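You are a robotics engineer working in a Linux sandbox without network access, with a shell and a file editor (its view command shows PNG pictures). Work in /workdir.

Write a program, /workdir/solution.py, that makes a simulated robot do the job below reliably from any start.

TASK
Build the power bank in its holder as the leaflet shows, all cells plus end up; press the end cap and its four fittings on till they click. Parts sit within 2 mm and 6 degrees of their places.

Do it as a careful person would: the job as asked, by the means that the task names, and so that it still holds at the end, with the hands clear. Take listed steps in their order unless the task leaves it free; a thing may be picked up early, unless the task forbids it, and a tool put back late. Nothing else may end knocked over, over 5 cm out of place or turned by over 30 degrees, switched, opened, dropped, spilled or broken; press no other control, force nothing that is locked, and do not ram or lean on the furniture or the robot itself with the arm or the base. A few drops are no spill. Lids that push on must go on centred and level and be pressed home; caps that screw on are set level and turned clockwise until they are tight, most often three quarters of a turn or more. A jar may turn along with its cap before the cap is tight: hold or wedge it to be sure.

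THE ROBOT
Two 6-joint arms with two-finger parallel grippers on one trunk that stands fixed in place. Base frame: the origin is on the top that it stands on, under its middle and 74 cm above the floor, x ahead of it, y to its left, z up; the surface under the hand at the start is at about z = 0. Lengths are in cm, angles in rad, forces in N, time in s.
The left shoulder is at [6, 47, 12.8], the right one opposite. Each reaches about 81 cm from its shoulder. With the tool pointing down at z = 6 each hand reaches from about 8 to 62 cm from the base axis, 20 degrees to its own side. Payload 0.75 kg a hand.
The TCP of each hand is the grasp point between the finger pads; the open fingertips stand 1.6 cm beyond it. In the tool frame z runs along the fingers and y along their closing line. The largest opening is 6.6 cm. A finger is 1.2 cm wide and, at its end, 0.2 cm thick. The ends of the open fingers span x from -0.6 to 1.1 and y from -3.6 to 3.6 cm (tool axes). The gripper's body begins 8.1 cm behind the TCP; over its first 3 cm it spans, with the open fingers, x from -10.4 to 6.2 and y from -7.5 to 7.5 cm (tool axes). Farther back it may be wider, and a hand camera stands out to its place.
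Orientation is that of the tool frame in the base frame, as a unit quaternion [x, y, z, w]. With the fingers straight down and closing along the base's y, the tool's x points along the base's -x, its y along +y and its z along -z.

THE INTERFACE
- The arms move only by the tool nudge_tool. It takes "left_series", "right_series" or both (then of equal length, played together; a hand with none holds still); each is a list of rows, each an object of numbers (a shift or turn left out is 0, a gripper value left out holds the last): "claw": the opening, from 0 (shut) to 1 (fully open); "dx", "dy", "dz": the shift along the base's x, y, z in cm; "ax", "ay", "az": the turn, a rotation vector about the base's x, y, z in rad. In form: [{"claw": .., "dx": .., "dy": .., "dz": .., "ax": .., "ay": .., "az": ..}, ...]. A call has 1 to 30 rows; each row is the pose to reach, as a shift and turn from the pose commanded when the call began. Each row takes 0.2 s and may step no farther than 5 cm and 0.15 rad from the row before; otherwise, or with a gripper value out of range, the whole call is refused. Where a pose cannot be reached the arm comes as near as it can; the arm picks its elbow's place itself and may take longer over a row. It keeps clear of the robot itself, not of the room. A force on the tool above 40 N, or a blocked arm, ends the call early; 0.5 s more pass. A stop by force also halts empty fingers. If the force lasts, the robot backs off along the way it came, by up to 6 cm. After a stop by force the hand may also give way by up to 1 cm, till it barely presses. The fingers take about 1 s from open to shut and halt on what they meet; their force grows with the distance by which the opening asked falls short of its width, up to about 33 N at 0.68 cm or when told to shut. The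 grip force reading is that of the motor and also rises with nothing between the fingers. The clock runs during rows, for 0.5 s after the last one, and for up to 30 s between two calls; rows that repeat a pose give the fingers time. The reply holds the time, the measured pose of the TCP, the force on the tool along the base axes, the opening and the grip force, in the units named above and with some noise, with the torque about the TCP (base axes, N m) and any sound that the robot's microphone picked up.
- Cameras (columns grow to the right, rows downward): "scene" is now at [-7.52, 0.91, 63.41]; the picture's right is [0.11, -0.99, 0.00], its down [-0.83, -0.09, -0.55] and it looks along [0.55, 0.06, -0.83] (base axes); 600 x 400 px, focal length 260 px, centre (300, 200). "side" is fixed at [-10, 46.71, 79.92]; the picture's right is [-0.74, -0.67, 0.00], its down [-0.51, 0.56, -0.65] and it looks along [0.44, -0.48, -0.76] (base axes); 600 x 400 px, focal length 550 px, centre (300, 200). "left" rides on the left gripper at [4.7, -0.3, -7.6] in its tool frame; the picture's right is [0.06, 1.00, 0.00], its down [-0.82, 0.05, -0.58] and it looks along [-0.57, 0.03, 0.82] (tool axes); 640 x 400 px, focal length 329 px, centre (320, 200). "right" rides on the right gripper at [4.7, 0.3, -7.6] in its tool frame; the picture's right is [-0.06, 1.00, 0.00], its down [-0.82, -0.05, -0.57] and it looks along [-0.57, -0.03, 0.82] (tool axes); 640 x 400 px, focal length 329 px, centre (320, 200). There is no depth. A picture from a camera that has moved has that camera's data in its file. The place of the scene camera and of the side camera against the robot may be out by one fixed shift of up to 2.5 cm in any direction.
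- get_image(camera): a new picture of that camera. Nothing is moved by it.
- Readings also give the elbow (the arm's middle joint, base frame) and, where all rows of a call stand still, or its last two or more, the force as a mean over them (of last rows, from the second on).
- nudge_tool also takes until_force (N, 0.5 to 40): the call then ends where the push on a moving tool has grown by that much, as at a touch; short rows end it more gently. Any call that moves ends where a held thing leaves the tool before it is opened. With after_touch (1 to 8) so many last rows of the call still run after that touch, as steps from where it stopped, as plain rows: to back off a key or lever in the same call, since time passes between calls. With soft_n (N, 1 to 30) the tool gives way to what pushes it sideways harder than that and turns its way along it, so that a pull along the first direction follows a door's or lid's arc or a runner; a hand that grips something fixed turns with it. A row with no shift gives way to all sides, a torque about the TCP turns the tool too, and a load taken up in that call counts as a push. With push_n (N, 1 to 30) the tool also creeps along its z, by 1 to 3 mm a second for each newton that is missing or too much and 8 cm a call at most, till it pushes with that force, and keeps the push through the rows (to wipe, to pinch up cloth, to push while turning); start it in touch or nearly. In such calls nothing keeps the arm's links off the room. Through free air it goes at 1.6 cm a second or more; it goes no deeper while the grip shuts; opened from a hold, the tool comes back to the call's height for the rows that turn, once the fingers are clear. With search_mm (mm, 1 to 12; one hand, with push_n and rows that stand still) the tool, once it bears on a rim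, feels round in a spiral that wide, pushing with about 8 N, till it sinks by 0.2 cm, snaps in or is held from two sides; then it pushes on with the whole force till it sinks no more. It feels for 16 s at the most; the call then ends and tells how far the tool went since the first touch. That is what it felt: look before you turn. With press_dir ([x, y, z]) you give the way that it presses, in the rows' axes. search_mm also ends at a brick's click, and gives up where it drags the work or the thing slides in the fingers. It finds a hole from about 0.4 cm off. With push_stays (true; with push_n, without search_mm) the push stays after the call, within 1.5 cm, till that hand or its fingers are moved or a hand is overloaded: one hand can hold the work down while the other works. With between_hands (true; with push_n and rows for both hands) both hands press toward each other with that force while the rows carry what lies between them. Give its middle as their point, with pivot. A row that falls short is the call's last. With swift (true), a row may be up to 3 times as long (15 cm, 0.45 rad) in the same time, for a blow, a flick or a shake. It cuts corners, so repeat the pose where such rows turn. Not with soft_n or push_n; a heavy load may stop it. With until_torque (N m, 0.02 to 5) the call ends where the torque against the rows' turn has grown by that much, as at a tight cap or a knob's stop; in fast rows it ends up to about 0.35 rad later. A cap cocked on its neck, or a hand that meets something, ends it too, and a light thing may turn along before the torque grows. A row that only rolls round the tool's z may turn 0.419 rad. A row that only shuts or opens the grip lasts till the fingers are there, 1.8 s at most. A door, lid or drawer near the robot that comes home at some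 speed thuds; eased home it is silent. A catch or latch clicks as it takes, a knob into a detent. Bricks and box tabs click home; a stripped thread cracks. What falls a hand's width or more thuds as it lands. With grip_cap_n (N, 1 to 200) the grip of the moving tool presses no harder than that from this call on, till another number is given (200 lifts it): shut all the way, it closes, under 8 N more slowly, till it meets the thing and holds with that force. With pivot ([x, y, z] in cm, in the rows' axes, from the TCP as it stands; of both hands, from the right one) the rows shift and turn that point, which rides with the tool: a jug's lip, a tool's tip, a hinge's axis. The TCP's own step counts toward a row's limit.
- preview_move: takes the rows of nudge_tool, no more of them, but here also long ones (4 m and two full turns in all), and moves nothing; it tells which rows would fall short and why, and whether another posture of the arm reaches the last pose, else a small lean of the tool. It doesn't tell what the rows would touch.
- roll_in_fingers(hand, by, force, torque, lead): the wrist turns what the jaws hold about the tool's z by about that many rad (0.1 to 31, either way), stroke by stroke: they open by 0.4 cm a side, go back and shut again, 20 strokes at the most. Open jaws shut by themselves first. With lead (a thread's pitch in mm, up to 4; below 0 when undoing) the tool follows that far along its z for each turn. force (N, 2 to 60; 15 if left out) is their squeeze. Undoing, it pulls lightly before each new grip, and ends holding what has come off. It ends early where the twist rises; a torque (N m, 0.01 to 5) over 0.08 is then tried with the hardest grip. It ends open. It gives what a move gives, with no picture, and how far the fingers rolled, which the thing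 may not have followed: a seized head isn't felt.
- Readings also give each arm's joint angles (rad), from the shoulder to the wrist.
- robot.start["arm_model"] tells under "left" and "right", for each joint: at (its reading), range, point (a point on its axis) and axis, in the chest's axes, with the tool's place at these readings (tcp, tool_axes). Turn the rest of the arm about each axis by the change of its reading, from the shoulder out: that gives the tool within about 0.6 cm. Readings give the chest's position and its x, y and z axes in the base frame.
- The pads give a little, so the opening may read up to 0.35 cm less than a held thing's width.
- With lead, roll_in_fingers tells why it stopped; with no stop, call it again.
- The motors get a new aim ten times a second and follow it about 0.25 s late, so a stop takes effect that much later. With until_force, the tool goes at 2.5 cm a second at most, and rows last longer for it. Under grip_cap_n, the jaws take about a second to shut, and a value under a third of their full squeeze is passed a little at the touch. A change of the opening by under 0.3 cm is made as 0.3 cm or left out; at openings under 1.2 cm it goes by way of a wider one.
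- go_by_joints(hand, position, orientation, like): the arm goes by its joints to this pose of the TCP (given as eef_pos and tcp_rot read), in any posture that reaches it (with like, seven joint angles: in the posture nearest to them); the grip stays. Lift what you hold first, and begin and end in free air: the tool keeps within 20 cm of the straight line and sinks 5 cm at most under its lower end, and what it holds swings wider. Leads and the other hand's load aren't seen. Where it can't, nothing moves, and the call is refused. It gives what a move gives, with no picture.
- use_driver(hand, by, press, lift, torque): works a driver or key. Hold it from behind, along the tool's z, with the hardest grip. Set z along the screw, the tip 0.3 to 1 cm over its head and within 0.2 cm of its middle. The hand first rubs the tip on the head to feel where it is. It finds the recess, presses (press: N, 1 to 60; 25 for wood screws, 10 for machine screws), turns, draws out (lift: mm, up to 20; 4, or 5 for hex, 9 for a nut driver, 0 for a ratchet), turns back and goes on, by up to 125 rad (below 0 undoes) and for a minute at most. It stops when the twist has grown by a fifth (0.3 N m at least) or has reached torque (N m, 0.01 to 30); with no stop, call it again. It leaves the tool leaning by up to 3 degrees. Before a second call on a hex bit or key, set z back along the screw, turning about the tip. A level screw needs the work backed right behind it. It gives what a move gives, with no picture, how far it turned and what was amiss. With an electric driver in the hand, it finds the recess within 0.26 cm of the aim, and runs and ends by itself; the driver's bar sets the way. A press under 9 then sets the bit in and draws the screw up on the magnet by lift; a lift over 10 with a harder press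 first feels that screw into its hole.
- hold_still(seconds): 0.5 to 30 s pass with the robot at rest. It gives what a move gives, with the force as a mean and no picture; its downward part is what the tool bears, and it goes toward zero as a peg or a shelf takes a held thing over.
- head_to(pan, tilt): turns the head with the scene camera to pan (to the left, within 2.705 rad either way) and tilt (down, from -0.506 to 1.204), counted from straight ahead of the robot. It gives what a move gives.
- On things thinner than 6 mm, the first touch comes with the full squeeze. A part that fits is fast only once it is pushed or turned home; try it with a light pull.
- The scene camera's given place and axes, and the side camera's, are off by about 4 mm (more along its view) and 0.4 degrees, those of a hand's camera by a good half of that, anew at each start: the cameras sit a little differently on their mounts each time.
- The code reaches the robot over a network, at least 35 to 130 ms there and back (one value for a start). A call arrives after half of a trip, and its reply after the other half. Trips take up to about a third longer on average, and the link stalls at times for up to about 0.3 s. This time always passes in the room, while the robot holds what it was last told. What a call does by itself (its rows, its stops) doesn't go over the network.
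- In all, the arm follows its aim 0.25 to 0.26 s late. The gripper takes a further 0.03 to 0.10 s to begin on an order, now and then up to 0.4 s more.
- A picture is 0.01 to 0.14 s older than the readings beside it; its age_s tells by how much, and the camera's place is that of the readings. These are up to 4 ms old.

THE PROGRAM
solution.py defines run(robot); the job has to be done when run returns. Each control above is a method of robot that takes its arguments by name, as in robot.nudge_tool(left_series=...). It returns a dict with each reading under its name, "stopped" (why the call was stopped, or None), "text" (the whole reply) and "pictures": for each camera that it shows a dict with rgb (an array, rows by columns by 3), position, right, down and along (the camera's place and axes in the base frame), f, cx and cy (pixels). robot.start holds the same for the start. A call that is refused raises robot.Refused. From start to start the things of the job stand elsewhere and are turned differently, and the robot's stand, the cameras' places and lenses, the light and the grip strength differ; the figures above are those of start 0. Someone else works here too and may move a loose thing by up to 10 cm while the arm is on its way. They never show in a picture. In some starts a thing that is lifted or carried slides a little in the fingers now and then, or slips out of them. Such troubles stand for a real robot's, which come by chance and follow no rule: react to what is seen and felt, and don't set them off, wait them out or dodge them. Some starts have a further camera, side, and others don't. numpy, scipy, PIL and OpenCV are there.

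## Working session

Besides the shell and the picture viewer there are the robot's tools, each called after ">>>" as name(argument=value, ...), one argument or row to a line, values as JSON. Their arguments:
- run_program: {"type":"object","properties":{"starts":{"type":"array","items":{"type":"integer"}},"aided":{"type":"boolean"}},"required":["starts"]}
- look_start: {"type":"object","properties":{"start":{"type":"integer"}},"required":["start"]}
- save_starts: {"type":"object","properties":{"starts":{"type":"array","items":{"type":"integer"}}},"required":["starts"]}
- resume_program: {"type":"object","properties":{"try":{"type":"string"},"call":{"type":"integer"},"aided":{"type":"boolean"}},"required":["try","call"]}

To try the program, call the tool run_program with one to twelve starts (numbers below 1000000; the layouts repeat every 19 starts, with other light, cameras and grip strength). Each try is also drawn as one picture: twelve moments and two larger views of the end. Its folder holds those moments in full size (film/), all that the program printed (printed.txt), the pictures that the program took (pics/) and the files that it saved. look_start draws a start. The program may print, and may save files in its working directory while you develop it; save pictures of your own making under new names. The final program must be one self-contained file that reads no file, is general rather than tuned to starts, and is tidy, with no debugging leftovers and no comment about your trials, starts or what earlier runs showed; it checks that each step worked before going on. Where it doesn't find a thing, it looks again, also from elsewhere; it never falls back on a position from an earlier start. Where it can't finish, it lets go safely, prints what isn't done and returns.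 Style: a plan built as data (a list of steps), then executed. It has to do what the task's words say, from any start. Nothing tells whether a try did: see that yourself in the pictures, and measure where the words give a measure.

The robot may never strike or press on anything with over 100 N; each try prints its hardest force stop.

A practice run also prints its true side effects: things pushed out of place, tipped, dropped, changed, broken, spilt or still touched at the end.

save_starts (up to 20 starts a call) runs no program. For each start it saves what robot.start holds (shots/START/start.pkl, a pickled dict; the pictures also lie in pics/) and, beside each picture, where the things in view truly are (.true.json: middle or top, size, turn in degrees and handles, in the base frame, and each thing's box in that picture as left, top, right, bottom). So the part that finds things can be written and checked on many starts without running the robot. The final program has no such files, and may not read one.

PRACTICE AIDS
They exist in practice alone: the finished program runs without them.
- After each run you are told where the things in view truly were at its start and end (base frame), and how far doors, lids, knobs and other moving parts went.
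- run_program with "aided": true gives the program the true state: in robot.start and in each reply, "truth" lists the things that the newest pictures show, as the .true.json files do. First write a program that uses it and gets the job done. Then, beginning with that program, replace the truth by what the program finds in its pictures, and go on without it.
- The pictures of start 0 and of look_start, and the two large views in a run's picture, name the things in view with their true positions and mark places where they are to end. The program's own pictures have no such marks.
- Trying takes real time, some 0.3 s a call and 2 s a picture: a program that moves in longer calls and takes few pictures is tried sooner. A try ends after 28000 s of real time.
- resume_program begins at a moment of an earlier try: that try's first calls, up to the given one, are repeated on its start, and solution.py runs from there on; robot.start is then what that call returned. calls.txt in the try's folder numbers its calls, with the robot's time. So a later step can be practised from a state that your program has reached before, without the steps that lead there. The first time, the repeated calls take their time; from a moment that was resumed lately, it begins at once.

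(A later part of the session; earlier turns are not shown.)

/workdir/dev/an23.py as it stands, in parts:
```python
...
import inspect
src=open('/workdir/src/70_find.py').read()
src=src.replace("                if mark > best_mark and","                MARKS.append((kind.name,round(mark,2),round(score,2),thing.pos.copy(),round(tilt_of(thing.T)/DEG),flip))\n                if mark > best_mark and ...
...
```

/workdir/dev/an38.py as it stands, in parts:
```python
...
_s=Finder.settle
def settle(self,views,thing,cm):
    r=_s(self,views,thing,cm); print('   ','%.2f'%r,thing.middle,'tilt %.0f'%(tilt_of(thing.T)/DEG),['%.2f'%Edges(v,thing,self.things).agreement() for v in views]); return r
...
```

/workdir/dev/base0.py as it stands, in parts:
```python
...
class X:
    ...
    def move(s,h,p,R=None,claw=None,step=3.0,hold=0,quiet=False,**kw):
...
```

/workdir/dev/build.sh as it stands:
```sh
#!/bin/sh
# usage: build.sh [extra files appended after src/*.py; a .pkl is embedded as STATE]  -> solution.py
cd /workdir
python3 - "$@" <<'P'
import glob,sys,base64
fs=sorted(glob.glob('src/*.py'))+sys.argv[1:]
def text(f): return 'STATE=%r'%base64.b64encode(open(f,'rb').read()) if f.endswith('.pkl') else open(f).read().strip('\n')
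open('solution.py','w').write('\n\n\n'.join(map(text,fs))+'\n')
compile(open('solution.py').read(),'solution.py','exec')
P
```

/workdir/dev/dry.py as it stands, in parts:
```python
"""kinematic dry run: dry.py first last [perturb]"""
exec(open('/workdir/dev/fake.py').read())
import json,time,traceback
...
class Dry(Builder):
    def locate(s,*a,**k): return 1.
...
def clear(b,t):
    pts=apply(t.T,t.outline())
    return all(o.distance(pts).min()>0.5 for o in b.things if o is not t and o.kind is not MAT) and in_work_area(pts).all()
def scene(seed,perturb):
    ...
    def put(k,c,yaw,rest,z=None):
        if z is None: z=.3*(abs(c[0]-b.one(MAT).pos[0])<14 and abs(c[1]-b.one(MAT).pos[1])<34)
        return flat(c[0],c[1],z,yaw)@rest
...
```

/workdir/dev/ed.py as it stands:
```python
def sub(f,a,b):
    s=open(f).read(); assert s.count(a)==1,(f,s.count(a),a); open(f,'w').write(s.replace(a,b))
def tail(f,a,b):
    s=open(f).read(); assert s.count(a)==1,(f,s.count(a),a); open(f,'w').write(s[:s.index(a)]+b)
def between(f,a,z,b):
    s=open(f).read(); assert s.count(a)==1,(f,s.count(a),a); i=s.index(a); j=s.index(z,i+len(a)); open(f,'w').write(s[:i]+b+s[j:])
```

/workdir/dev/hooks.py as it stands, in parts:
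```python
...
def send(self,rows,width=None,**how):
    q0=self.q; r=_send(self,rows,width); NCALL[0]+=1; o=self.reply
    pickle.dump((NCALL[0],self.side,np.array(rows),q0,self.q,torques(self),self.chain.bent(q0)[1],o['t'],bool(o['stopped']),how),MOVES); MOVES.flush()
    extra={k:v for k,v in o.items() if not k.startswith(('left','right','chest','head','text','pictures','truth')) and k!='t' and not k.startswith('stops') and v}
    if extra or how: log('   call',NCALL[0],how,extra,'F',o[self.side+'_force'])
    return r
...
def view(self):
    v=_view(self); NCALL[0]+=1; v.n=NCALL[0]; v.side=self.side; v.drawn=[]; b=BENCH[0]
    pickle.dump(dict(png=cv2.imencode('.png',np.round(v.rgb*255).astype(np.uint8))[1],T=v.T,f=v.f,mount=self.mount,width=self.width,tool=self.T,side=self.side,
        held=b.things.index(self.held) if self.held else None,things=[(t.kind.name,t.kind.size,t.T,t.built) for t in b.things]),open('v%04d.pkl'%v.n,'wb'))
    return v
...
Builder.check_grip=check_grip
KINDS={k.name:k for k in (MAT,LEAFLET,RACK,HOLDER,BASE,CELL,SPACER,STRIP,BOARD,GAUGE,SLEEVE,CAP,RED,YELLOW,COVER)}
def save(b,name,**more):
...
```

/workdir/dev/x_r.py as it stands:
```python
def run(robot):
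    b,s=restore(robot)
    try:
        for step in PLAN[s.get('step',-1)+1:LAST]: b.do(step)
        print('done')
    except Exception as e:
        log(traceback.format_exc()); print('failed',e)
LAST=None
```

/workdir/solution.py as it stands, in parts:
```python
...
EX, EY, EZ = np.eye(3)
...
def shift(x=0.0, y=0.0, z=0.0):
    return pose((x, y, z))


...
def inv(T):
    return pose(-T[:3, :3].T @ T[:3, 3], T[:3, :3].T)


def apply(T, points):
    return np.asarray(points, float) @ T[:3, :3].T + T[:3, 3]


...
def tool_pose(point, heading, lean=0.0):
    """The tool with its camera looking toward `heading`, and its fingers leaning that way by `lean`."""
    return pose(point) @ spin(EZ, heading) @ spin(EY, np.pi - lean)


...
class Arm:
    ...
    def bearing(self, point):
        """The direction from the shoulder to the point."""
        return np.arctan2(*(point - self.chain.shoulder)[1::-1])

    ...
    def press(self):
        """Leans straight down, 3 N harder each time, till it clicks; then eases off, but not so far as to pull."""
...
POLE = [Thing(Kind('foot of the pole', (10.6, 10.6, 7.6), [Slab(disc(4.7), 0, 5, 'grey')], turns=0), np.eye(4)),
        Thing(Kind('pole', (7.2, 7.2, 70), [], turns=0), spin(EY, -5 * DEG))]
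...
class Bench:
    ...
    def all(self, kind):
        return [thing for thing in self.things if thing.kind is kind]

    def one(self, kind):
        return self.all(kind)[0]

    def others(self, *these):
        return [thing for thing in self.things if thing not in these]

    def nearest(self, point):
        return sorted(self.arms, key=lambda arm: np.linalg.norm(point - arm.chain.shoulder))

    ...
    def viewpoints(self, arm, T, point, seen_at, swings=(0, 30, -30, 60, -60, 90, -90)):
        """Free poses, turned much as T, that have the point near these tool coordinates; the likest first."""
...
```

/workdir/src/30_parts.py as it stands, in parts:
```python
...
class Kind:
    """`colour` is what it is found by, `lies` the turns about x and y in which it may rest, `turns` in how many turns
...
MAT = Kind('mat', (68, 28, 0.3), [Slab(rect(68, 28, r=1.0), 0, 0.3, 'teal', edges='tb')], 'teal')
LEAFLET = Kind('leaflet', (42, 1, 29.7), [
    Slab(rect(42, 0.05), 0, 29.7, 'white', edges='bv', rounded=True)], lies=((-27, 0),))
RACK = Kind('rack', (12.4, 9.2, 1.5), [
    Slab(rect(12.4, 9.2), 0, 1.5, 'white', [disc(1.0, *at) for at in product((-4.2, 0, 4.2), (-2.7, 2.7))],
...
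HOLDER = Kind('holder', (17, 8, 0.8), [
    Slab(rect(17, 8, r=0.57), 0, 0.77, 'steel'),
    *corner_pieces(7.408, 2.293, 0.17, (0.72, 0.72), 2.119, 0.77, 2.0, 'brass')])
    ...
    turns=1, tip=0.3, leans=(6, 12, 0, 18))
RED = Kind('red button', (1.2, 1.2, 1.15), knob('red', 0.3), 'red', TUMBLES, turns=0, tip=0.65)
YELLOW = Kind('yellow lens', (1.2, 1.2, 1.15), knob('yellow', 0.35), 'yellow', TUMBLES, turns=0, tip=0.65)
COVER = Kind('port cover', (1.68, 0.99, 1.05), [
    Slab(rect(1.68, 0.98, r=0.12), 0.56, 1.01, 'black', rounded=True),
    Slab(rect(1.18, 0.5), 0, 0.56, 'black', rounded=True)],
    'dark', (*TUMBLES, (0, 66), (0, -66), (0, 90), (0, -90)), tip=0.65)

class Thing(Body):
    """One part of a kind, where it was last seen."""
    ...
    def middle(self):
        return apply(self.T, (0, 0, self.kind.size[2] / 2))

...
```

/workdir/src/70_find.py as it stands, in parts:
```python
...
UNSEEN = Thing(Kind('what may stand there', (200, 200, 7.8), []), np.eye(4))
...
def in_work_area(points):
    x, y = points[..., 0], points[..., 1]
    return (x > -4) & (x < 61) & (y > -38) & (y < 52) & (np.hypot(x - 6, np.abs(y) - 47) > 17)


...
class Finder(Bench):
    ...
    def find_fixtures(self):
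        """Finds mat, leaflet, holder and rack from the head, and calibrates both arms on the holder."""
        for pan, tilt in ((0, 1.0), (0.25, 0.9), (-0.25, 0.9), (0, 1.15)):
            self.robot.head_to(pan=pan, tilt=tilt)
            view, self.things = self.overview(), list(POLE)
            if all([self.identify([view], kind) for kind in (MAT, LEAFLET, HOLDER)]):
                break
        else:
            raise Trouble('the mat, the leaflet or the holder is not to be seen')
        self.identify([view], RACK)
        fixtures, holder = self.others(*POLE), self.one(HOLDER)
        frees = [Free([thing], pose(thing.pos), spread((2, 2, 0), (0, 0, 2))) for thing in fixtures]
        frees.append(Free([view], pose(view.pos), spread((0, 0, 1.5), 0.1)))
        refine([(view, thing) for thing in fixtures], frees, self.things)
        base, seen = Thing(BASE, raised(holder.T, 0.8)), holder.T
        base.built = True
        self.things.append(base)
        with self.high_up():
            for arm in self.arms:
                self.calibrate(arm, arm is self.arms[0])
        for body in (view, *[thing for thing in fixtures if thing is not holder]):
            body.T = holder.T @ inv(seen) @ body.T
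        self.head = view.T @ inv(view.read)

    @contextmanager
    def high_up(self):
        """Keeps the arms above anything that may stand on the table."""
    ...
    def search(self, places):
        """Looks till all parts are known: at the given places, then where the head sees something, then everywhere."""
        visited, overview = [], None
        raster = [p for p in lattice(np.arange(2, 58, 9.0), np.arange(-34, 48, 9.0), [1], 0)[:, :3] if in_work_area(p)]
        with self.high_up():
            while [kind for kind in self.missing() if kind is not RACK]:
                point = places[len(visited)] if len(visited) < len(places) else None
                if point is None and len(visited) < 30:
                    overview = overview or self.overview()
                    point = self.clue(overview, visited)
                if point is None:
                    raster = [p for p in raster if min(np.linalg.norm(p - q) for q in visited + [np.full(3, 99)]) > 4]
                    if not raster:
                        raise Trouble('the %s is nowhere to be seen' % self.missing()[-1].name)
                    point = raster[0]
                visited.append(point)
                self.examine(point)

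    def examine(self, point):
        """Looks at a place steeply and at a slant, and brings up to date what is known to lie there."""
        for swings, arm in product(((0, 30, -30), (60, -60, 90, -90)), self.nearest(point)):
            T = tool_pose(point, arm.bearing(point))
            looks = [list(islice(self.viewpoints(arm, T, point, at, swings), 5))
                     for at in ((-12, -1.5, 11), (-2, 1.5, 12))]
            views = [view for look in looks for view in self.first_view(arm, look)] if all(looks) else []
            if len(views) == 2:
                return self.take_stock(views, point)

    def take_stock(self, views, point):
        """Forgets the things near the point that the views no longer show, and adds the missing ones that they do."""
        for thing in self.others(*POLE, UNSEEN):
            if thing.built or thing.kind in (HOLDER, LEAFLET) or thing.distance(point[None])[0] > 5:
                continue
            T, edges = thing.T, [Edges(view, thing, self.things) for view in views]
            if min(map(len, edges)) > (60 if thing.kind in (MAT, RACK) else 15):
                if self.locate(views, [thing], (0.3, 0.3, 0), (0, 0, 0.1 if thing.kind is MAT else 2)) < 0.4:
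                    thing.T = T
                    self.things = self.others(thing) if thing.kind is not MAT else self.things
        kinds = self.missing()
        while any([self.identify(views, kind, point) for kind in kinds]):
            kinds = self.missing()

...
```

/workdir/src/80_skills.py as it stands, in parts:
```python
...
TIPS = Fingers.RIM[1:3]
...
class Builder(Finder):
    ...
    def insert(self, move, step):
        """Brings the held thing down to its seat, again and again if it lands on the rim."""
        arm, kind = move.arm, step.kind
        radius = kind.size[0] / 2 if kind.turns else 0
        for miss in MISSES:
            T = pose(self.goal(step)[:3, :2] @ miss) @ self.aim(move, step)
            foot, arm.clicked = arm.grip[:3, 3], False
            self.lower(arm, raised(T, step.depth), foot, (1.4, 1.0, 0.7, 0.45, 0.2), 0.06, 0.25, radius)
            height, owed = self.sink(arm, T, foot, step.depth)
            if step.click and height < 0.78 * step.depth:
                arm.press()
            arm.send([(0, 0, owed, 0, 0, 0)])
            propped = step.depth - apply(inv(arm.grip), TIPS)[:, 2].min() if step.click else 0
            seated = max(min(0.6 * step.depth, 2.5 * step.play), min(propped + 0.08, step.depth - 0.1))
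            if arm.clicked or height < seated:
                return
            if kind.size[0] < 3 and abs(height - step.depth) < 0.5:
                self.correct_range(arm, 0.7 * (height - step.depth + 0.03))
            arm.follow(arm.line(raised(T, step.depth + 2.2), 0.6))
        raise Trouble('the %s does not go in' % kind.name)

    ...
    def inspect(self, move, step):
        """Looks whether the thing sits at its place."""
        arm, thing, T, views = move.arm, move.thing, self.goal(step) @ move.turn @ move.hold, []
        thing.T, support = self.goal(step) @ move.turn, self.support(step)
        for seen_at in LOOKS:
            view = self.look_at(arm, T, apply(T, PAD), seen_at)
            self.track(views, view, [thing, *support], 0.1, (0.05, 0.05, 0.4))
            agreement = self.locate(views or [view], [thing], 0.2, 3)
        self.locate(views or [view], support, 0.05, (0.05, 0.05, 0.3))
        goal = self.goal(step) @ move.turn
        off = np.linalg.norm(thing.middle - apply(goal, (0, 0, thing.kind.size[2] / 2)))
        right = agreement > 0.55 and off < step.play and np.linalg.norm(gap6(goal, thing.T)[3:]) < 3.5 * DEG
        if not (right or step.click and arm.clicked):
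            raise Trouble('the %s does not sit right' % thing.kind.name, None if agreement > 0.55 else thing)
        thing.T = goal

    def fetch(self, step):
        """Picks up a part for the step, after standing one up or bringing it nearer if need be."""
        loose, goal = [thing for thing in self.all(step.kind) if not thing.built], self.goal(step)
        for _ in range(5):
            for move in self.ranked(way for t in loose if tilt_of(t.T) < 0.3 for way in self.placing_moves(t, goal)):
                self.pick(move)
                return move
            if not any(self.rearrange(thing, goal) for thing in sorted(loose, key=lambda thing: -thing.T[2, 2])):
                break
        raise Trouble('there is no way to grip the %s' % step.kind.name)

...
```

```bash
cd /workdir && grep -v "creep\|stops so far" runs/029_start101/log.txt | cut -c1-170 | awk '/STEP 14/,0' | grep -v "  grip\|end cap agree" | head -120
```

```text
STEP 14 port cover 834 time 1095 cpu 102
 PICK 834 port cover right [ 24.34 -23.77   0.82] tilt 0 gap 1.4 tool z [ 0.21  0.01 -0.98]
  locate 836 port cover agree 0.93 moved [ 0.6 -0.1  0.1] mm [ 0.1 -0.  -0.1] deg at [ 24.4  -23.78   0.31] tilt 0.1
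  locate 838 port cover agree 0.93 moved [-0.1  0.   0.1] mm [ 0.  -0.1  0.3] deg at [ 24.39 -23.77   0.33] tilt 0.1
  locate 838 port cover agree 0.93 moved [0.  0.  0.1] mm [-0.  -0.4  0. ] deg at [ 24.39 -23.77   0.33] tilt 0.5
  locate 838 port cover agree 0.93 moved [-0.1  0.   0.1] mm [ 0. -0. -0.] deg at [ 24.4  -23.78   0.31] tilt 0.0
  locate 841 port cover agree 0.56 moved [-0.1 -0.   0.1] mm [ 0. -0.  0.] deg at [ 24.4  -23.78   0.32] tilt 0.1
PRINT 841 the port cover is not where it was; trying again
EXAMINE [ 24.4  -23.78   1.  ] right [844, 846]
  locate 846 mat agree 0.64 moved [-0.1 -0.2 -0. ] mm [ 0.   0.  -0.1] deg at [36.72 -1.22  0.3 ] tilt 0.0
OVERVIEW 848
EXAMINE [ 27.83 -30.32   1.  ] right [850, 852]
  locate 852 mat agree 0.91 moved [ 1.2 -0.7 -0. ] mm [0. 0. 0.] deg at [36.84 -1.29  0.3 ] tilt 0.0
  FOUND port cover [ 27.54 -30.33   0.8 ] z 0.28 tilt 0 yaw 171 ['0.61', '1.00']
SEARCHED time 1125 cpu 107
SAVED f852.pkl call 852
 PICK 852 port cover right [ 27.54 -30.33   0.8 ] tilt 0 gap 1.4 tool z [ 0.2  -0.03 -0.98]
  locate 854 port cover agree 0.93 moved [-1.   1.8 -0.1] mm [ 0.  -0.  -1.5] deg at [ 27.44 -30.15   0.27] tilt 0.1
  locate 856 port cover agree 0.92 moved [-0.1 -0.  -0.8] mm [-0.1  0.1 -0.1] deg at [ 27.43 -30.15   0.18] tilt 0.1
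  locate 856 port cover agree 0.95 moved [ 0.7 -0.4 -1.4] mm [-0.6  0.9  0.5] deg at [ 27.49 -30.19   0.05] tilt 1.2
  locate 856 port cover agree 0.89 moved [ 0.6 -0.2 -0.3] mm [-0.   0.  -0.7] deg at [ 27.38 -30.13   0.27] tilt 0.0
  locate 859 port cover agree 0.87 moved [ 0.6 -0.6 -0.7] mm [0.  0.  0.4] deg at [ 27.44 -30.18   0.2 ] tilt 0.0
  jaws [0. 0. 0.] mm [0. 0. 0.] deg w 0.82
  tips in part [1.02 1.12]
PRINT 877 the right arm has no free way; trying again
 SETDOWN 878 port cover [  8. -12.   0.]
  SINK 889 from [-0.2  0.6  7.7] mm [1.9 0.1 0.2] deg rests -0.28 owed 0.15 now [-0.2  0.1 -2.8] mm [2.  0.2 0.6] deg
  jaws [-0.1 -0.2 -0.2] mm [-0.   0.  -0.3] deg w 2.58
 PICK 893 port cover right [ 15.73 -13.33   0.54] tilt 0 gap 1.4 tool z [-0.17  0.12 -0.98]
  locate 895 port cover agree 1.00 moved [ 0.  -0.3 -0. ] mm [-0.  -0.1  0.2] deg at [ 15.73 -13.36   0.01] tilt 0.1
  locate 897 port cover agree 1.00 moved [0.1 0.  0.3] mm [-0.  -0.2  0.5] deg at [ 15.74 -13.36   0.04] tilt 0.3
  locate 897 port cover agree 1.00 moved [ 0.3 -0.2  0.3] mm [-0.3 -1.1 -0. ] deg at [ 15.77 -13.38   0.07] tilt 1.4
  locate 897 port cover agree 1.00 moved [ 0.1 -0.2  0.2] mm [ 0. -0.  0.] deg at [ 15.73 -13.35   0.02] tilt 0.0
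  locate 900 port cover agree 1.00 moved [ 0.4 -0.5  0.3] mm [-0.  -0.1 -0. ] deg at [ 15.77 -13.39   0.05] tilt 0.1
  jaws [ 0.1 -0.1  0.1] mm [ 0.  -0.   0.1] deg w 0.85
  tips in part [0.68 0.94]
  SINK 940 from [-0.1 -0.3  7.8] mm [ 0.1 -0.   0.4] deg rests 0.06 owed 0.42 now [0.2 0.9 0.6] mm [ 0.9 -0.3  0.4] deg
   call 942 {} {'heard': 'snap'} F [4.9, 8.7, 15.0]
  PRESS 2 steps, clicked True [-1.1 -0.3 -1. ] mm [ 0.2  0.3 -0. ] deg
  jaws [-0.4 -1.8 -1.2] mm [-0.5  0.1  0.1] deg w 1.8
  locate 948 port cover agree 0.99 moved [-0.5 -0.2  0.5] mm [ 0.  -0.   0.1] deg at [31.31  2.96  9.9 ] tilt 0.1
  locate 948 port cover agree 1.00 moved [-0.1  0.3 -0.2] mm [-0.4 -0.1  0.2] deg at [31.3   2.99  9.88] tilt 0.5
  locate 950 port cover agree 0.99 moved [0.1 0.1 0.1] mm [-0.  0. -0.] deg at [31.31  3.    9.89] tilt 0.5
  locate 950 port cover agree 1.00 moved [ 0.1 -0.4  0.4] mm [-0.3 -0.1  0.5] deg at [31.32  2.97  9.94] tilt 0.8
RESULT port cover True [0.  0.  0.3] mm [ 0.3 -0.7  0.6] deg
SAVED s14.pkl call 950
STEP 15 port cover 950 time 1256 cpu 111
 PICK 950 port cover right [  7.98 -11.99   0.53] tilt 0 gap 1.4 tool z [-0.1   0.01 -0.99]
  locate 952 port cover agree 0.86 moved [ 1.5 -0.2 -0.1] mm [-0.   0.   0.4] deg at [  8.13 -12.01  -0.01] tilt 0.0
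  locate 954 port cover agree 0.88 moved [-0.9 -0.8 -1.6] mm [-0.  -0.1 -0.1] deg at [  8.04 -12.09  -0.18] tilt 0.0
  locate 954 port cover agree 0.90 moved [-0.8  0.2 -2.1] mm [-0.3 -1.6 -0. ] deg at [  7.96 -12.07  -0.39] tilt 1.7
  locate 954 port cover agree 0.77 moved [-0.8  0.4 -0.5] mm [ 0.   0.  -0.2] deg at [  8.09 -12.11  -0.05] tilt 0.0
PRINT 954 the port cover is not where it was; trying again
EXAMINE [  7.94 -12.07   1.  ] right [957, 959]
  FOUND port cover [  7.86 -12.04   0.51] z 1.03 tilt 180 yaw 178 ['0.53', '1.00']
SEARCHED time 1271 cpu 114
SAVED f959.pkl call 959
 PICK 959 port cover right [  7.86 -12.04   0.51] tilt 180 gap 1.4 tool z [-0.71  0.03 -0.71]
  locate 961 port cover agree 1.00 moved [ 0.3  0.3 -0.1] mm [ 0.   0.  -0.8] deg at [  7.89 -12.01   1.02] tilt 180.0
  locate 963 port cover agree 1.00 moved [ 0.1 -0.2  0.2] mm [0.  0.  0.2] deg at [  7.9  -12.03   1.04] tilt 180.0
  locate 963 port cover agree 1.00 moved [-0.1  0.   0.2] mm [ 0.1 -0.   0. ] deg at [  7.9  -12.02   1.06] tilt 179.9
  locate 963 port cover agree 1.00 moved [-0.   0.   0.1] mm [ 0.  0. -0.] deg at [  7.91 -12.03   1.02] tilt 180.0
  locate 966 port cover agree 1.00 moved [ 0.4  0.  -0.1] mm [-0.  0.  0.] deg at [  7.95 -12.03   1.01] tilt 180.0
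  jaws [-0.   0.1  0.1] mm [ 0.1  0.  -0. ] deg w 0.85
  tips in part [0.16 0.92]
 SETDOWN 974 port cover [  8. -12.   0.]
  SINK 984 from [ 0.5 -0.3  6. ] mm [-0.2  0.5  0. ] deg rests -0.04 owed 0.15 now [-0.3  0.3 -0.4] mm [0.1 0.5 0.3] deg
  jaws [ 0.4 -1.8 -1.7] mm [-0.5  0.3 -0.4] deg w 2.55
 PICK 987 port cover right [  7.98 -11.96   0.84] tilt 90 gap 1.4 tool z [-0.53 -0.47 -0.71]
  locate 989 port cover agree 1.00 moved [ 0.2 -0.1  0. ] mm [-0.2 -0.1  1.3] deg at [  7.61 -12.32   0.84] tilt 90.1
  locate 991 port cover agree 1.00 moved [-0.  -0.5  0.5] mm [-0.1  0.2  0.1] deg at [  7.61 -12.37   0.9 ] tilt 90.3
  locate 991 port cover agree 1.00 moved [-0.2 -0.1  0.5] mm [-0.   0.1 -0. ] deg at [  7.59 -12.38   0.95] tilt 90.4
  locate 991 port cover agree 1.00 moved [-0.2 -0.   0.3] mm [-0.1  0.1  0. ] deg at [  7.62 -12.37   0.87] tilt 90.1
  locate 994 port cover agree 0.94 moved [ 0.6  0.8 -0.1] mm [ 0.1 -0.   0.4] deg at [  7.67 -12.28   0.85] tilt 90.0
  jaws [-0. -0.  0.] mm [0. 0. 0.] deg w 0.85
  tips in part [0.2  0.94]
 SETDOWN 1002 port cover [  8. -12.   0.]
  SINK 1013 from [-0.4  1.5  7.1] mm [ 0.5  0.6 -0.2] deg rests -0.00 owed 0.28 now [ 0.1  0.7 -0. ] mm [0.6 0.4 0.2] deg
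  jaws [-1.1 -0.  -0.8] mm [ 0.   0.2 -0.2] deg w 2.55
 PICK 1016 port cover right [  8.01 -11.93   0.53] tilt 0 gap 1.4 tool z [ 0.08  0.07 -0.99]
  locate 1018 port cover agree 1.00 moved [0.5 0.4 0. ] mm [-0. -0. -0.] deg at [  8.06 -11.89   0.  ] tilt 0.1
  locate 1020 port cover agree 1.00 moved [ 0. -0. -0.] mm [-0.1 -0.   0.3] deg at [  8.06 -11.89  -0.  ] tilt 0.1
  locate 1020 port cover agree 1.00 moved [-0.  -0.1  0. ] mm [-0.7 -0.1  0. ] deg at [  8.06 -11.9    0.  ] tilt 0.9
  locate 1020 port cover agree 1.00 moved [-0.  0. -0.] mm [-0. -0. -0.] deg at [  8.06 -11.89  -0.  ] tilt 0.0
  locate 1023 port cover agree 1.00 moved [-0.  -0.2  0. ] mm [-0.   0.   0.3] deg at [  8.06 -11.91   0.  ] tilt 0.1
  jaws [ 0.  -0.1  0.1] mm [ 0. -0. -0.] deg w 0.85
  tips in part [0.52 0.65]
  SINK 1056 from [0.1 0.2 8.3] mm [ 0.  -0.1  0. ] deg rests 0.18 owed 0.39 now [0.2 0.5 1.8] mm [ 0.7 -0.6  0.2] deg
   call 1061 {} {'heard': 'snap'} F [0.8, 3.0, 12.4]
  PRESS 5 steps, clicked True [-1.5 -1.1 -1.3] mm [ 0.   0.2 -0.1] deg
  jaws [-0.6 -0.7 -0.3] mm [-0.3  0.2  0. ] deg w 1.77
  locate 1067 port cover agree 0.98 moved [-0.4 -0.3  0.2] mm [ 0.  -0.   0.2] deg at [31.31  0.54  9.88] tilt 0.1
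  locate 1067 port cover agree 1.00 moved [-0.1  0.3 -0.2] mm [-0.5  0.   0. ] deg at [31.3   0.57  9.86] tilt 0.5
  locate 1069 port cover agree 0.98 moved [0.1 0.2 0.3] mm [ 0.   0.  -0.1] deg at [31.31  0.59  9.89] tilt 0.5
  locate 1069 port cover agree 1.00 moved [ 0.1 -0.3  0.5] mm [-0.7 -0.2  0.2] deg at [31.32  0.55  9.94] tilt 1.2
RESULT port cover True [ 0.  -0.   0.2] mm [-0.2  1.2  0.2] deg
SAVED s15.pkl call 1069
PRINT 1069 The power bank is built.
```

```bash
cd /workdir && cat > /tmp/e1.py <<'E'
import sys; sys.path.insert(0,'/workdir/dev')
from ed import *
S='src/80_skills.py'; F='src/70_find.py'; P='src/30_parts.py'
sub(S,"""            if step.click and height < 0.78 * step.depth:
                arm.press()
            arm.send([(0, 0, owed, 0, 0, 0)])
            propped = step.depth - apply(inv(arm.grip), TIPS)[:, 2].min() if step.click else 0
            seated""","""            propped = step.depth - apply(inv(arm.grip), TIPS)[:, 2].min() if step.click and small else 0
            if step.click and height < 0.78 * step.depth and propped < 0.02:
                arm.press()
            arm.send([(0, 0, owed, 0, 0, 0)])
            seated""")
sub(S,"""        \"\"\"Brings the held thing down to its seat, again and again if it lands on the rim.\"\"\"
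        arm, kind = move.arm, step.kind
        radius = kind.size[0] / 2 if kind.turns else 0
""","""        \"\"\"Brings the held thing down to its seat, again and again if it lands on the rim.  A part that clicks is
        pressed home, unless the fingertips would be propped on the rim before that.\"\"\"
        arm, kind = move.arm, step.kind
        radius, small = kind.size[0] / 2 if kind.turns else 0, kind.size[0] < 3
""")
sub(S,"if kind.size[0] < 3 and abs(height","if small and abs(height")
sub(S,"""        \"\"\"Looks whether the thing sits at its place.\"\"\"""","""        \"\"\"Looks whether the thing sits at its place.  One that has yet to click may stand proud of it.\"\"\"""")
sub(S,"""        off = np.linalg.norm(thing.middle - apply(goal, (0, 0, thing.kind.size[2] / 2)))
""","""        off = thing.middle - apply(goal, (0, 0, thing.kind.size[2] / 2))
        off = np.linalg.norm(off - EZ * np.clip(off[2], 0, 0.5 * step.depth * step.click))
""")
sub(S,"""        \"\"\"Picks up a part for the step, after standing one up or bringing it nearer if need be.\"\"\"
        loose, goal = [thing for thing in self.all(step.kind) if not thing.built], self.goal(step)
""","""        \"\"\"Picks up a part for the step, after standing one up or bringing it nearer if need be.  One that lies
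        amiss at the goal goes first.\"\"\"
        loose, goal = [thing for thing in self.all(step.kind) if not thing.built], self.goal(step)
        loose = [thing for thing in loose if np.linalg.norm(thing.middle[:2] - goal[:2, 3]) < 3] or loose
""")
sub(P,"turns=0, tip=0.65)\nYELLOW","turns=0, tip=0.69)\nYELLOW")
sub(P,"turns=0, tip=0.65)\nCOVER","turns=0, tip=0.69)\nCOVER")
sub(P,"(0, -90)), tip=0.65)","(0, -90)), tip=0.69)")
sub(P,"""RACK = Kind('rack'""","""WALL = Kind('wall', (200, 20, 100), [])
RACK = Kind('rack'""")
sub(F,"""        self.head = view.T @ inv(view.read)
""","""        self.head = view.T @ inv(view.read)
        self.things.append(Thing(WALL, self.one(MAT).T @ shift(y=48)))
""")
sub(F,"""Finds mat, leaflet, holder and rack from the head, and calibrates both arms on the holder.\"\"\"""",
"""Finds mat, leaflet, holder and rack from the head, and calibrates both arms on the holder.  The bench
        ends at a wall behind the mat.\"\"\"""")
sub(F,"""        for thing in self.others(*POLE, UNSEEN):
            if thing.built or thing.kind in (HOLDER, LEAFLET) or""","""        for thing in self.others(*POLE, UNSEEN):
            if thing.built or thing.kind in (HOLDER, LEAFLET, WALL) or""")
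sub(F,"(y < 52)","(y < 47)")
sub(F,"np.arange(-34, 48, 9.0)","np.arange(-34, 44, 8.5)")
sub(F,"""        \"\"\"Looks at a place steeply and at a slant, and brings up to date what is known to lie there.\"\"\"
        for swings, arm in product(((0, 30, -30), (60, -60, 90, -90)), self.nearest(point)):
            T = tool_pose(point, arm.bearing(point))
            looks = [list(islice(self.viewpoints(arm, T, point, at, swings), 5))
                     for at in ((-12, -1.5, 11), (-2, 1.5, 12))]
""","""        \"\"\"Looks at a place steeply and at a slant, and brings up to date what is known to lie there.  An arm that
        is folded up to its shoulder measures poorly.\"\"\"
        for swings, arm in product(((0, 30, -30), (60, -60, 90, -90)), self.nearest(point)):
            T, looks = tool_pose(point, arm.bearing(point)), []
            for at in ((-12, -1.5, 11), (-2, 1.5, 12)):
                poses = self.viewpoints(arm, T, point, at, swings)
                looks.append(list(islice((p for p in poses if np.hypot(*(p[:2, 3] - arm.chain.shoulder[:2])) > 16), 5)))
""")
sub('dev/hooks.py',"(MAT,LEAFLET,RACK,","(MAT,WALL,LEAFLET,RACK,")
E
python3 /tmp/e1.py && dev/build.sh && awk 'length>120' solution.py; cat dev/dry.py dev/fake.py | head -90
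```

```text
"""kinematic dry run: dry.py first last [perturb]"""
exec(open('/workdir/dev/fake.py').read())
import json,time,traceback
NAMES={'purple cell':CELL,'orange cell spacer':SPACER,'contact strip':STRIP,'green charge board':BOARD,'charge gauge':GAUGE,'blue aluminium sleeve':SLEEVE,'white end cap':CAP,'rubber port cover':COVER,'red power button':RED,'yellow torch lens':YELLOW}
def truth(L):
    out={}
    for f in glob.glob('/workdir/shots/%d/pics/*.true.json'%L):
        for t in json.load(open(f))['things']: out[(t['name'],tuple(t['centre']))]=t
    return list(out.values())
class V: 
    def __init__(s,T): s.T=T; s.pos=T[:3,3]
EV=[]
def follow(self,path,width=None,rest=0):
    self.q=path[-1]; self.width=self.width if width is None else width
    if self.held: self.held.T=self.T@self.grip
    return True
Arm.follow=follow; Arm.view=lambda self: V(self.T@self.mount)
def jaws(self,w): self.width=w
Arm.jaws=jaws
def goto(arm,T,what):
    arm.follow(arm.line(T,0.6))
    if np.linalg.norm(gap6(arm.T,T)[:3])>0.05: EV.append('short:'+what)
class Dry(Builder):
    def locate(s,*a,**k): return 1.
    def track(s,views,view,*a): views.append(view)
    def watch_grip(s,arm): return arm.view()
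    def read_poles(s,cell,views):
        return any(unit(v.pos-apply(cell.T,(0,0,e*6.5)))@(cell.T[:3,2]*(2*e-1))>.4 for v in views for e in (0,1))
    def search(s,place=None):
        while s.gone:
            t=s.gone.pop(); s.things.append(t)
    def pick(s,move):
        s.move,arm,thing=move,move.arm,move.thing; T=thing.T@move.hold
        for at in LOOKS: s.look_at(arm,upright(T),apply(T,PAD),at)
        s.travel(arm,raised(T,3.4),move.span+move.gap); goto(arm,T,'pick'); arm.width=move.span-.15
        arm.held=thing; arm.grip=inv(arm.T)@thing.T; arm.follow(arm.line(raised(arm.T,4),.8))
    def set_down(s,move,goal):
        EV.append('%s(%.0f,%.0f t%.0f)>%s(%.0f,%.0f t%.0f)'%(move.thing.kind.name[:4],*s.was[:2,3],tilt_of(s.was)/DEG,move.arm.side[0],*goal[:2,3],tilt_of(move.turn)/DEG))
        s.travel(move.arm,raised(move.tool_for(goal),2.5)); goto(move.arm,move.tool_for(goal),'set'); s.release(move,1.6)
    def rearrange(s,thing,goal): s.was=thing.T; return super().rearrange(thing,goal)
    def insert(s,move,step): goto(move.arm,s.aim(move,step),'insert'); move.arm.clicked=True
    def inspect(s,move,step):
        T=s.goal(step)@move.turn@move.hold
        for at in LOOKS: s.look_at(move.arm,T,apply(T,PAD),at)
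def clear(b,t):
    pts=apply(t.T,t.outline())
    return all(o.distance(pts).min()>0.5 for o in b.things if o is not t and o.kind is not MAT) and in_work_area(pts).all()
def scene(seed,perturb):
    rng=np.random.default_rng(seed); tr=truth(seed%19); b=Dry(Fake(),Counter(x.kind for x in PLAN)); b.gone=[]
    for a in b.arms: a.chain.errors[:6]=rng.normal(size=6)*1.2*DEG; a.q=a.chain.posture(b.home(a))
    h=np.array([t for t in tr if 'board' in t['name']][0]['centre'])-(9.5,9,0); H=flat(h[0],h[1],.3,-np.pi/2)
    for k,T in ((MAT,flat(h[0]+5.4,h[1]-.3,0,-np.pi/2)),(HOLDER,H),(BASE,raised(H,.8)),(RACK,flat(h[0]-1,h[1]+17.5,.3,-np.pi/2))): b.things.append(Thing(k,T))
    b.one(BASE).built=True
    b.things.append(Thing(LEAFLET,flat(h[0]+29.5,h[1]-4,.3,-np.pi/2)@LEAFLET.rests[0]))
    def put(k,c,yaw,rest,z=None):
        if z is None: z=.3*(abs(c[0]-b.one(MAT).pos[0])<14 and abs(c[1]-b.one(MAT).pos[1])<34)
        return flat(c[0],c[1],z,yaw)@rest
    for t in tr:
        k=NAMES.get(t['name'])
        if not k: continue
        if k is CELL and t['tilt']>45: T=put(k,t['centre'],t['yaw']*DEG+np.pi*rng.integers(2),k.rests[1])
        else: T=put(k,t['centre'],t['yaw']*DEG,k.rests[0],t['centre'][2]-k.size[2]/2)
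        b.things.append(Thing(k,T))
    for k in b.missing():
        while len(b.all(k))<b.wanted[k]:
            t=Thing(k,put(k,(rng.uniform(2,28),rng.uniform(-26,20)),rng.uniform(-3,3),k.rests[0]))
            if clear(b,t): b.things.append(t)
    for t in b.things[7:]:
        if rng.random()<perturb:
            T=t.T
            for _ in range(100):
                a=rng.uniform(0,7); c=t.middle[:2]*0+apply(T,(0,0,t.kind.size[2]/2))[:2]+rng.uniform(3,10)*np.array([np.cos(a),np.sin(a)])
                t.T=put(t.kind,c,yaw_of(T)+rng.normal()*(.3 if t.kind.turns==1 else 3),t.kind.rests[rng.integers(len(t.kind.rests))])
                if clear(b,t): break
                t.T=T
    return b
def print(*a): EV.append(' '.join(a).replace('; trying again',''))
if __name__=='__main__':
    for seed in range(int(sys.argv[1]),int(sys.argv[2])):
        b=scene(seed,float(sys.argv[3])); EV.clear(); t0=time.time(); res='ok'
        for i,step in enumerate(PLAN):
            try: b.do(step)
            except Trouble as e:
                res='FAIL %d %s '%(i,e)+str([(t.middle.round(1),round(tilt_of(t.T)/DEG),t.T[:2,2].round(1)) for t in b.all(step.kind) if not t.built]); break
        sys.stdout.write('%d L%d %.0fs %s | %s\n'%(seed,seed%19,time.time()-t0,res,'; '.join('%s%s'%(e,' x%d'%n if n>1 else '') for e,n in Counter(EV).items()))); sys.stdout.flush()
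"""offline Builder from a saved state"""
exec(open('/workdir/dev/off.py').read())
class Fake:
    def __init__(s): s.start=pickle.load(open('/workdir/shots/0/start.pkl','rb'))
def fake(path):
```

```bash
cd /workdir && python3 - <<'E'
import sys; sys.path.insert(0,'/workdir/dev')
from ed import *
sub('dev/dry.py',"    def put(k,c","    b.things.append(Thing(WALL,b.one(MAT).T@shift(y=48)))\n    def put(k,c")
sub('dev/dry.py',"b.things[7:]","b.things[8:]")
sub('dev/dry.py',"    def locate(s,*a,**k): return 1.\n","    def locate(s,*a,**k): return 1.\n    def settle(s,*a,**k): return 1.\n") if 'def settle' not in open('dev/dry.py').read() else None
E
cat > dev/an39.py <<'E'
__name__='x'
exec(open('/workdir/dev/dry.py').read())
for L in (4,0):
    b=scene(L,0); got=[]
    Dry.take_stock=lambda s,views,point: got.append([np.hypot(*(v.pos-point)[:2]) for v in views])
    with b.high_up():
        for x in np.arange(59,-5,-5.):
            row=''
            for y in np.arange(46,-39,-4.):
                p=np.array([x,y,1.])
                if not in_work_area(p): row+=' .'; continue
                got.clear(); b.examine(p); row+=' o' if got else ' X'
            sys.stdout.write('%3d %s\n'%(x,row))
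E
python3 dev/an39.py & python3 dev/dry.py 0 19 0.25 | cut -c1-200; wait
```

```text
 59  o o o o o o o o o o o o o o o o o o o o o .
 54  o o o o o o o o o o o o o o o o o o o o o .
 49  o o o o o o o o o o o o o o o o o o o o o .
 44  o o o o o o o o o o o o o o o o o o o o o .
 39  o o o o o o o o o o o o o o o o o o o o o .
 34  o o o o o o o o o o o o o o o o o o o o o .
 29  o o o o o o o o o o o o o o o o o o o o o .
 24  o o o o o o o o o o o o o o o o o o o o o .
 19  . . . o o o o o o o o o o o o o o o o o o .
 14  . . . . o o o o o o o o o o o o o o o o . .
  9  . . . . o o o o o o o o o o o o o o o o . .
  4  . . . . o o o o o o o o o o o o o o o o . .
 -1  . . . . o o o o o o o o o o o o o o o o . .
 59  o o o o o o o o o o o o o o o o o o o o o .
 54  o o o o o o o o o o o o o o o o o o o o o .
 49  o o o o o o o o o o o o o o o o o o o o o .
 44  o o o o o o o o o o o o o o o o o o o o o .
 39  o o o o o o o o o o o o o o o o o o o o o .
 34  o o o o o o o o o o o o o o o o o o o o o .
 29  o o o o o o o o o o o o o o o o o o o o o .
 24  o o o o o o o o o o o o o o o o o o o o o .
 19  . . . o o o o o o o o o o o o o o o o o o .
 14  . . . . o o o o o o o o o o o o o o o o . .
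  9  . . . . o o o o o o o o o o o o o o o o . .
  4  . . . . o o o o o o o o o o o o o o o o . .
 -1  . . . . o o o o o o o o o o o o o o o o . .
0 L0 9s ok | cell(56,30 t90)>l(41,42 t0); port(23,-2 t90)>r(14,-12 t0)
1 L1 9s ok | cell(21,20 t90)>l(14,12 t0); port(21,-20 t66)>r(11,-6 t0)
2 L2 8s ok | cell(21,15 t90)>l(14,12 t0); port(18,-21 t90)>r(14,-12 t0)
3 L3 14s ok | port(13,-6 t90)>r(5,-12 t90); port(5,-12 t90)>r(5,-12 t0)
4 L4 13s ok | port(13,-30 t65)>r(5,-12 t0)
5 L5 11s ok | cell(4,16 t90)>l(2,12 t0); cell(12,-10 t90)>r(47,-36 t90); cell(46,-33 t90)>r(44,-36 t0); port(6,-21 t66)>r(5,-12 t0)
6 L6 9s ok | red (25,1 t65)>l(14,12 t0); yell(20,-21 t65)>r(8,-12 t0)
7 L7 12s ok | yell(29,-16 t65)>r(14,-12 t65); yell(14,-13 t65)>l(11,3 t0); port(16,-21 t90)>r(14,-12 t0)
8 L8 18s ok | cell(21,18 t90)>l(17,15 t0); cell(21,6 t90)>l(14,9 t0); yell(14,-9 t65)>r(14,-12 t0); port(5,-17 t65)>r(5,-12 t65); port(5,-12 t65)>r(5,-12 t0); port(15,-2 t66)>l(14,12 t66); port(14,12 
9 L9 22s ok | red (20,-6 t180)>r(17,-18 t90); red (16,-18 t90)>r(17,-18 t0); yell(10,-11 t90)>r(11,-12 t90); yell(11,-12 t90)>r(11,-12 t0); port(26,-18 t90)>l(14,12 t0)
10 L10 9s ok | cell(11,22 t90)>l(2,12 t0); cell(5,18 t90)>l(5,12 t0); port(24,-22 t66)>r(5,-12 t0)
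11 L11 9s ok | cell(15,15 t90)>l(14,12 t0); gaug(48,4 t0)>r(11,-12 t0); port(20,-15 t66)>r(14,-12 t0)
12 L12 10s ok | cell(37,33 t90)>l(41,36 t0); spac(35,24 t0)>l(41,42 t0); gaug(46,4 t0)>r(14,-12 t0); yell(30,-15 t65)>r(14,-12 t0); port(23,-4 t0)>l(14,12 t0)
13 L13 8s ok | cell(21,19 t90)>l(17,18 t0)
14 L14 15s ok | cell(57,32 t90)>l(44,39 t0); port(22,-13 t65)>r(14,-12 t65); port(14,-12 t65)>r(14,-12 t0); port(33,-23 t66)>r(14,-12 t0)
15 L15 17s ok | cell(21,16 t90)>l(14,12 t0); red (23,-16 t180)>r(11,-12 t90); red (11,-12 t90)>r(11,-12 t0); port(15,-5 t66)>l(14,12 t0)
16 L16 8s ok | cell(22,12 t90)>r(14,-12 t0); cell(57,27 t90)>l(41,36 t0)
17 L17 10s ok | cell(12,-11 t90)>r(2,-15 t90); cell(-1,-15 t90)>r(2,-12 t0)
18 L18 11s ok | gaug(48,0 t0)>l(41,36 t0); yell(3,8 t0)>l(11,3 t0); port(22,3 t0)>l(14,12 t0)
```

```bash
cd /workdir && grep SAVED runs/029_start103/log.txt | tail -5 && cat > dev/x_low.py <<'E'
RED.tip=YELLOW.tip=0.5; COVER.tip=0.47
E
dev/build.sh dev/hooks.py dev/x_r.py dev/x_low.py runs/029_start103/s11.pkl && echo built
```

```text
SAVED s10.pkl call 715
SAVED s11.pkl call 764
SAVED s12.pkl call 825
SAVED s13.pkl call 875
SAVED s14.pkl call 1779
built
```

>>> resume_program(
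  try="runs/029_start103",
  call=764,
)

```text
start 103: the program ran to its end; ended at 1209 s after 275 calls; force stops 0; side effects: none; picture: runs/030_start103/film.png
truly, at the start (base frame, cm): purple cell middle [26.6, 20.2, 3.9], turned -90.0 degrees; purple cell middle [17.7, 18.1, 0.9], turned -96.0 degrees; purple cell middle [18.0, 6.2, 0.9], turned -95.0 degrees; purple cell middle [49.1, 23.3, 3.6], turned -112.0 degrees; purple cell middle [32.0, 16.0, 3.9], turned -90.0 degrees; purple cell middle [32.0, 11.8, 3.9], turned -90.0 degrees; orange cell spacer middle [34.9, 30.8, 1.0], turned 39.0 degrees; contact strip middle [45.8, 23.5, 1.1], turned -92.0 degrees; green charge board middle [39.8, 7.5, 1.4], turned -88.0 degrees; charge gauge middle [45.8, 7.5, 1.3], turned -90.0 degrees; blue aluminium sleeve middle [47.0, -7.0, 3.8], turned 100.0 degrees; white end cap middle [37.8, -21.5, 1.5], turned -90.0 degrees; rubber port cover middle [20.8, -7.7, 0.6], turned -30.0 degrees; rubber port cover middle [15.2, -6.8, 0.6], turned 155.0 degrees; red power button middle [17.9, 7.8, 0.6], turned -93.0 degrees; yellow torch lens middle [22.2, -22.6, 0.9], turned -64.0 degrees
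truly, at the end (base frame, cm): purple cell middle [30.3, -4.5, 4.7], turned -114.0 degrees; purple cell middle [30.3, 3.7, 4.7], turned -21.0 degrees; purple cell middle [30.3, 1.6, 4.7], turned -75.0 degrees; purple cell middle [30.3, -0.4, 4.7], turned -164.0 degrees; purple cell middle [30.3, -2.5, 4.7], turned -113.0 degrees; purple cell middle [30.3, -6.5, 4.7], turned -112.0 degrees; orange cell spacer middle [30.3, -1.4, 8.0], turned -90.0 degrees; contact strip middle [30.4, -1.4, 8.3], turned -90.0 degrees; green charge board middle [30.4, -1.4, 8.9], turned -90.0 degrees; charge gauge middle [30.4, -2.2, 8.9], turned -90.0 degrees; blue aluminium sleeve middle [30.3, -1.4, 6.0], turned 90.0 degrees; white end cap middle [30.3, -1.4, 9.9], turned -90.0 degrees; rubber port cover middle [30.3, 0.6, 10.5], turned -90.0 degrees; rubber port cover middle [30.3, 3.0, 10.5], turned 90.0 degrees; red power button middle [30.3, -4.7, 10.5], turned -85.0 degrees; yellow torch lens middle [30.3, -6.4, 10.5], turned -59.0 degrees
done
```

```bash
cd /workdir && grep -v "creep\|locate\|stops so far\|  grip" runs/030_start103/log.txt | cut -c1-170
```

```text
STEP 12 red button 765 time 585 cpu 1
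 PICK 765 red button right [17.85  7.99  0.6 ] tilt 0 gap 1.4 tool z [-0. -0. -1.]
  jaws [ 0.1 -0.5 -1. ] mm [-0.2  0.   0.1] deg w 1.06
  tips in part [0.39 0.4 ]
  SINK 820 from [-0.3 -0.5  6.6] mm [ 0.3 -0.2  0.1] deg rests 0.17 owed 0.46 now [ 0.6 -0.   1.7] mm [ 1.1 -0.8  0.1] deg
  jaws [ 0.2 -0.1  0.2] mm [-0.1 -0.1 -0. ] deg w 2.04
RESULT red button True [0.4 0.3 0.7] mm [0.3 0.  0.1] deg
 PUSHHOME 827
   call 834 {} {'heard': 'snap'} F [5.6, 9.5, 12.1]
  SINK 836 from [0.4 0.6 7.9] mm [-0.1 -0.3  0.1] deg rests 0.09 owed 0.39 now [ 0.6 -0.   0.9] mm [ 0.2 -0.3 -0.1] deg
  PRESS -1 steps, clicked True [0. 0. 0.] mm [0. 0. 0.] deg
RESULT red button True [-0.1 -0.1  0.1] mm [ 0.2  0.4 -0. ] deg
SAVED s12.pkl call 842
STEP 13 yellow lens 842 time 647 cpu 5
 PICK 842 yellow lens right [ 22.22 -22.21   0.88] tilt 0 gap 1.4 tool z [ 0.  0. -1.]
  jaws [-0.1  0.   0. ] mm [-0. -0. -0.] deg w 1.08
  tips in part [0.51 0.51]
  UNUSED 859
  SINK 879 from [ 0.2 -0.2  6.2] mm [-0.1 -0.5  0.1] deg rests 0.39 owed 0.37 now [0.8 0.1 3.9] mm [ 0.  -0.8  0.2] deg
  RANGE -0.09
  UNUSED 883
  SINK 898 from [ 0.2 -0.1  7.3] mm [ 0.2 -0.5 -0.4] deg rests 0.21 owed 0.39 now [0.7 0.  2.1] mm [ 1.  -1.1 -0.3] deg
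  jaws [-0.3 -0.1 -0.2] mm [-0. -0. -0.] deg w 2.06
RESULT yellow lens True [0.2 0.1 1.3] mm [ 0.1 -0.1 -0. ] deg
 PUSHHOME 905
  SINK 914 from [ 0.  -0.1  6.8] mm [ 0.1 -0.1 -0.1] deg rests 0.19 owed 0.45 now [0.8 0.8 1.9] mm [ 0.7 -0.3 -0.1] deg
   call 915 {} {'heard': 'snap'} F [7.1, 11.2, 19.5]
  PRESS 1 steps, clicked True [-0.6 -0.7 -1. ] mm [ 0.2 -0.2 -0. ] deg
RESULT yellow lens True [-0.  -0.2  0.3] mm [ 0.1 -0.2  0.1] deg
SAVED s13.pkl call 922
STEP 14 port cover 922 time 716 cpu 9
 PICK 922 port cover left [15.19 -6.49  0.52] tilt 0 gap 1.4 tool z [ 0.  0. -1.]
  jaws [ 0.5  0.3 -0. ] mm [-0.  -0.2  0. ] deg w 0.86
  tips in part [0.44 0.44]
  SINK 956 from [-0.5  0.3  6.4] mm [ 0.4 -0.4 -0. ] deg rests 0.10 owed 0.47 now [ 0.6 -0.5  1. ] mm [-0.4 -0.6  0. ] deg
  jaws [ 0.1  0.4 -0.2] mm [ 0.1 -0.1  0. ] deg w 1.78
RESULT port cover True [0.3 0.2 1.3] mm [-0.1  0.3 -0.1] deg
 PUSHHOME 963
  SINK 971 from [-0.2 -0.2  7.2] mm [-0.1  0.2  0.3] deg rests 0.30 owed 0.47 now [ 0.2 -0.4  3. ] mm [-0.6 -0.2  0.3] deg
   call 976 {} {'heard': 'snap'} F [7.4, -15.0, 24.1]
  PRESS 5 steps, clicked True [-1.5  1.3 -1.3] mm [-0.3 -0.   0.2] deg
RESULT port cover True [ 0.2 -0.  -0.1] mm [ 0.2  0.7 -0. ] deg
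SAVED s14.pkl call 983
STEP 15 port cover 983 time 775 cpu 13
 PICK 983 port cover left [20.85 -7.35  0.53] tilt 0 gap 1.4 tool z [ 0.09 -0.05 -0.99]
  jaws [-0.1  0.3 -0.3] mm [ 0. -0.  0.] deg w 0.86
  tips in part [0.23 0.37]
  SINK 1015 from [ 0.3 -0.2  7.3] mm [-0.1 -0.1  0.1] deg rests 0.31 owed 0.53 now [ 0.5 -0.4  3.1] mm [-0.9 -0.4  0.4] deg
  jaws [-1.5  1.5  0.4] mm [0.5 0.3 0.1] deg w 1.8
RESULT port cover True [ 0.2 -0.4  1.2] mm [0.1 0.1 0.1] deg
 PUSHHOME 1022
  SINK 1029 from [ 0.7 -0.8  5.4] mm [-0.   0.1  0.1] deg rests 0.31 owed 0.37 now [ 0.4 -1.   3.1] mm [-0.3 -0.   0.1] deg
   call 1032 {} {'heard': 'snap'} F [3.8, -9.9, 14.3]
  PRESS 3 steps, clicked True [-0.4  1.1 -1.2] mm [-0.1  0.1  0. ] deg
RESULT port cover True [-0.3 -0.   0.6] mm [-0.1  0.6  0.2] deg
SAVED s15.pkl call 1039
PRINT 1039 done
```

```bash
cd /workdir && rm -rf keep/src_031 && cp -r src keep/src_031 && dev/build.sh dev/hooks.py && echo built && df -h /workdir | tail -1
```

```text
built
/dev/vda        252G   11G   71G  13% /
```

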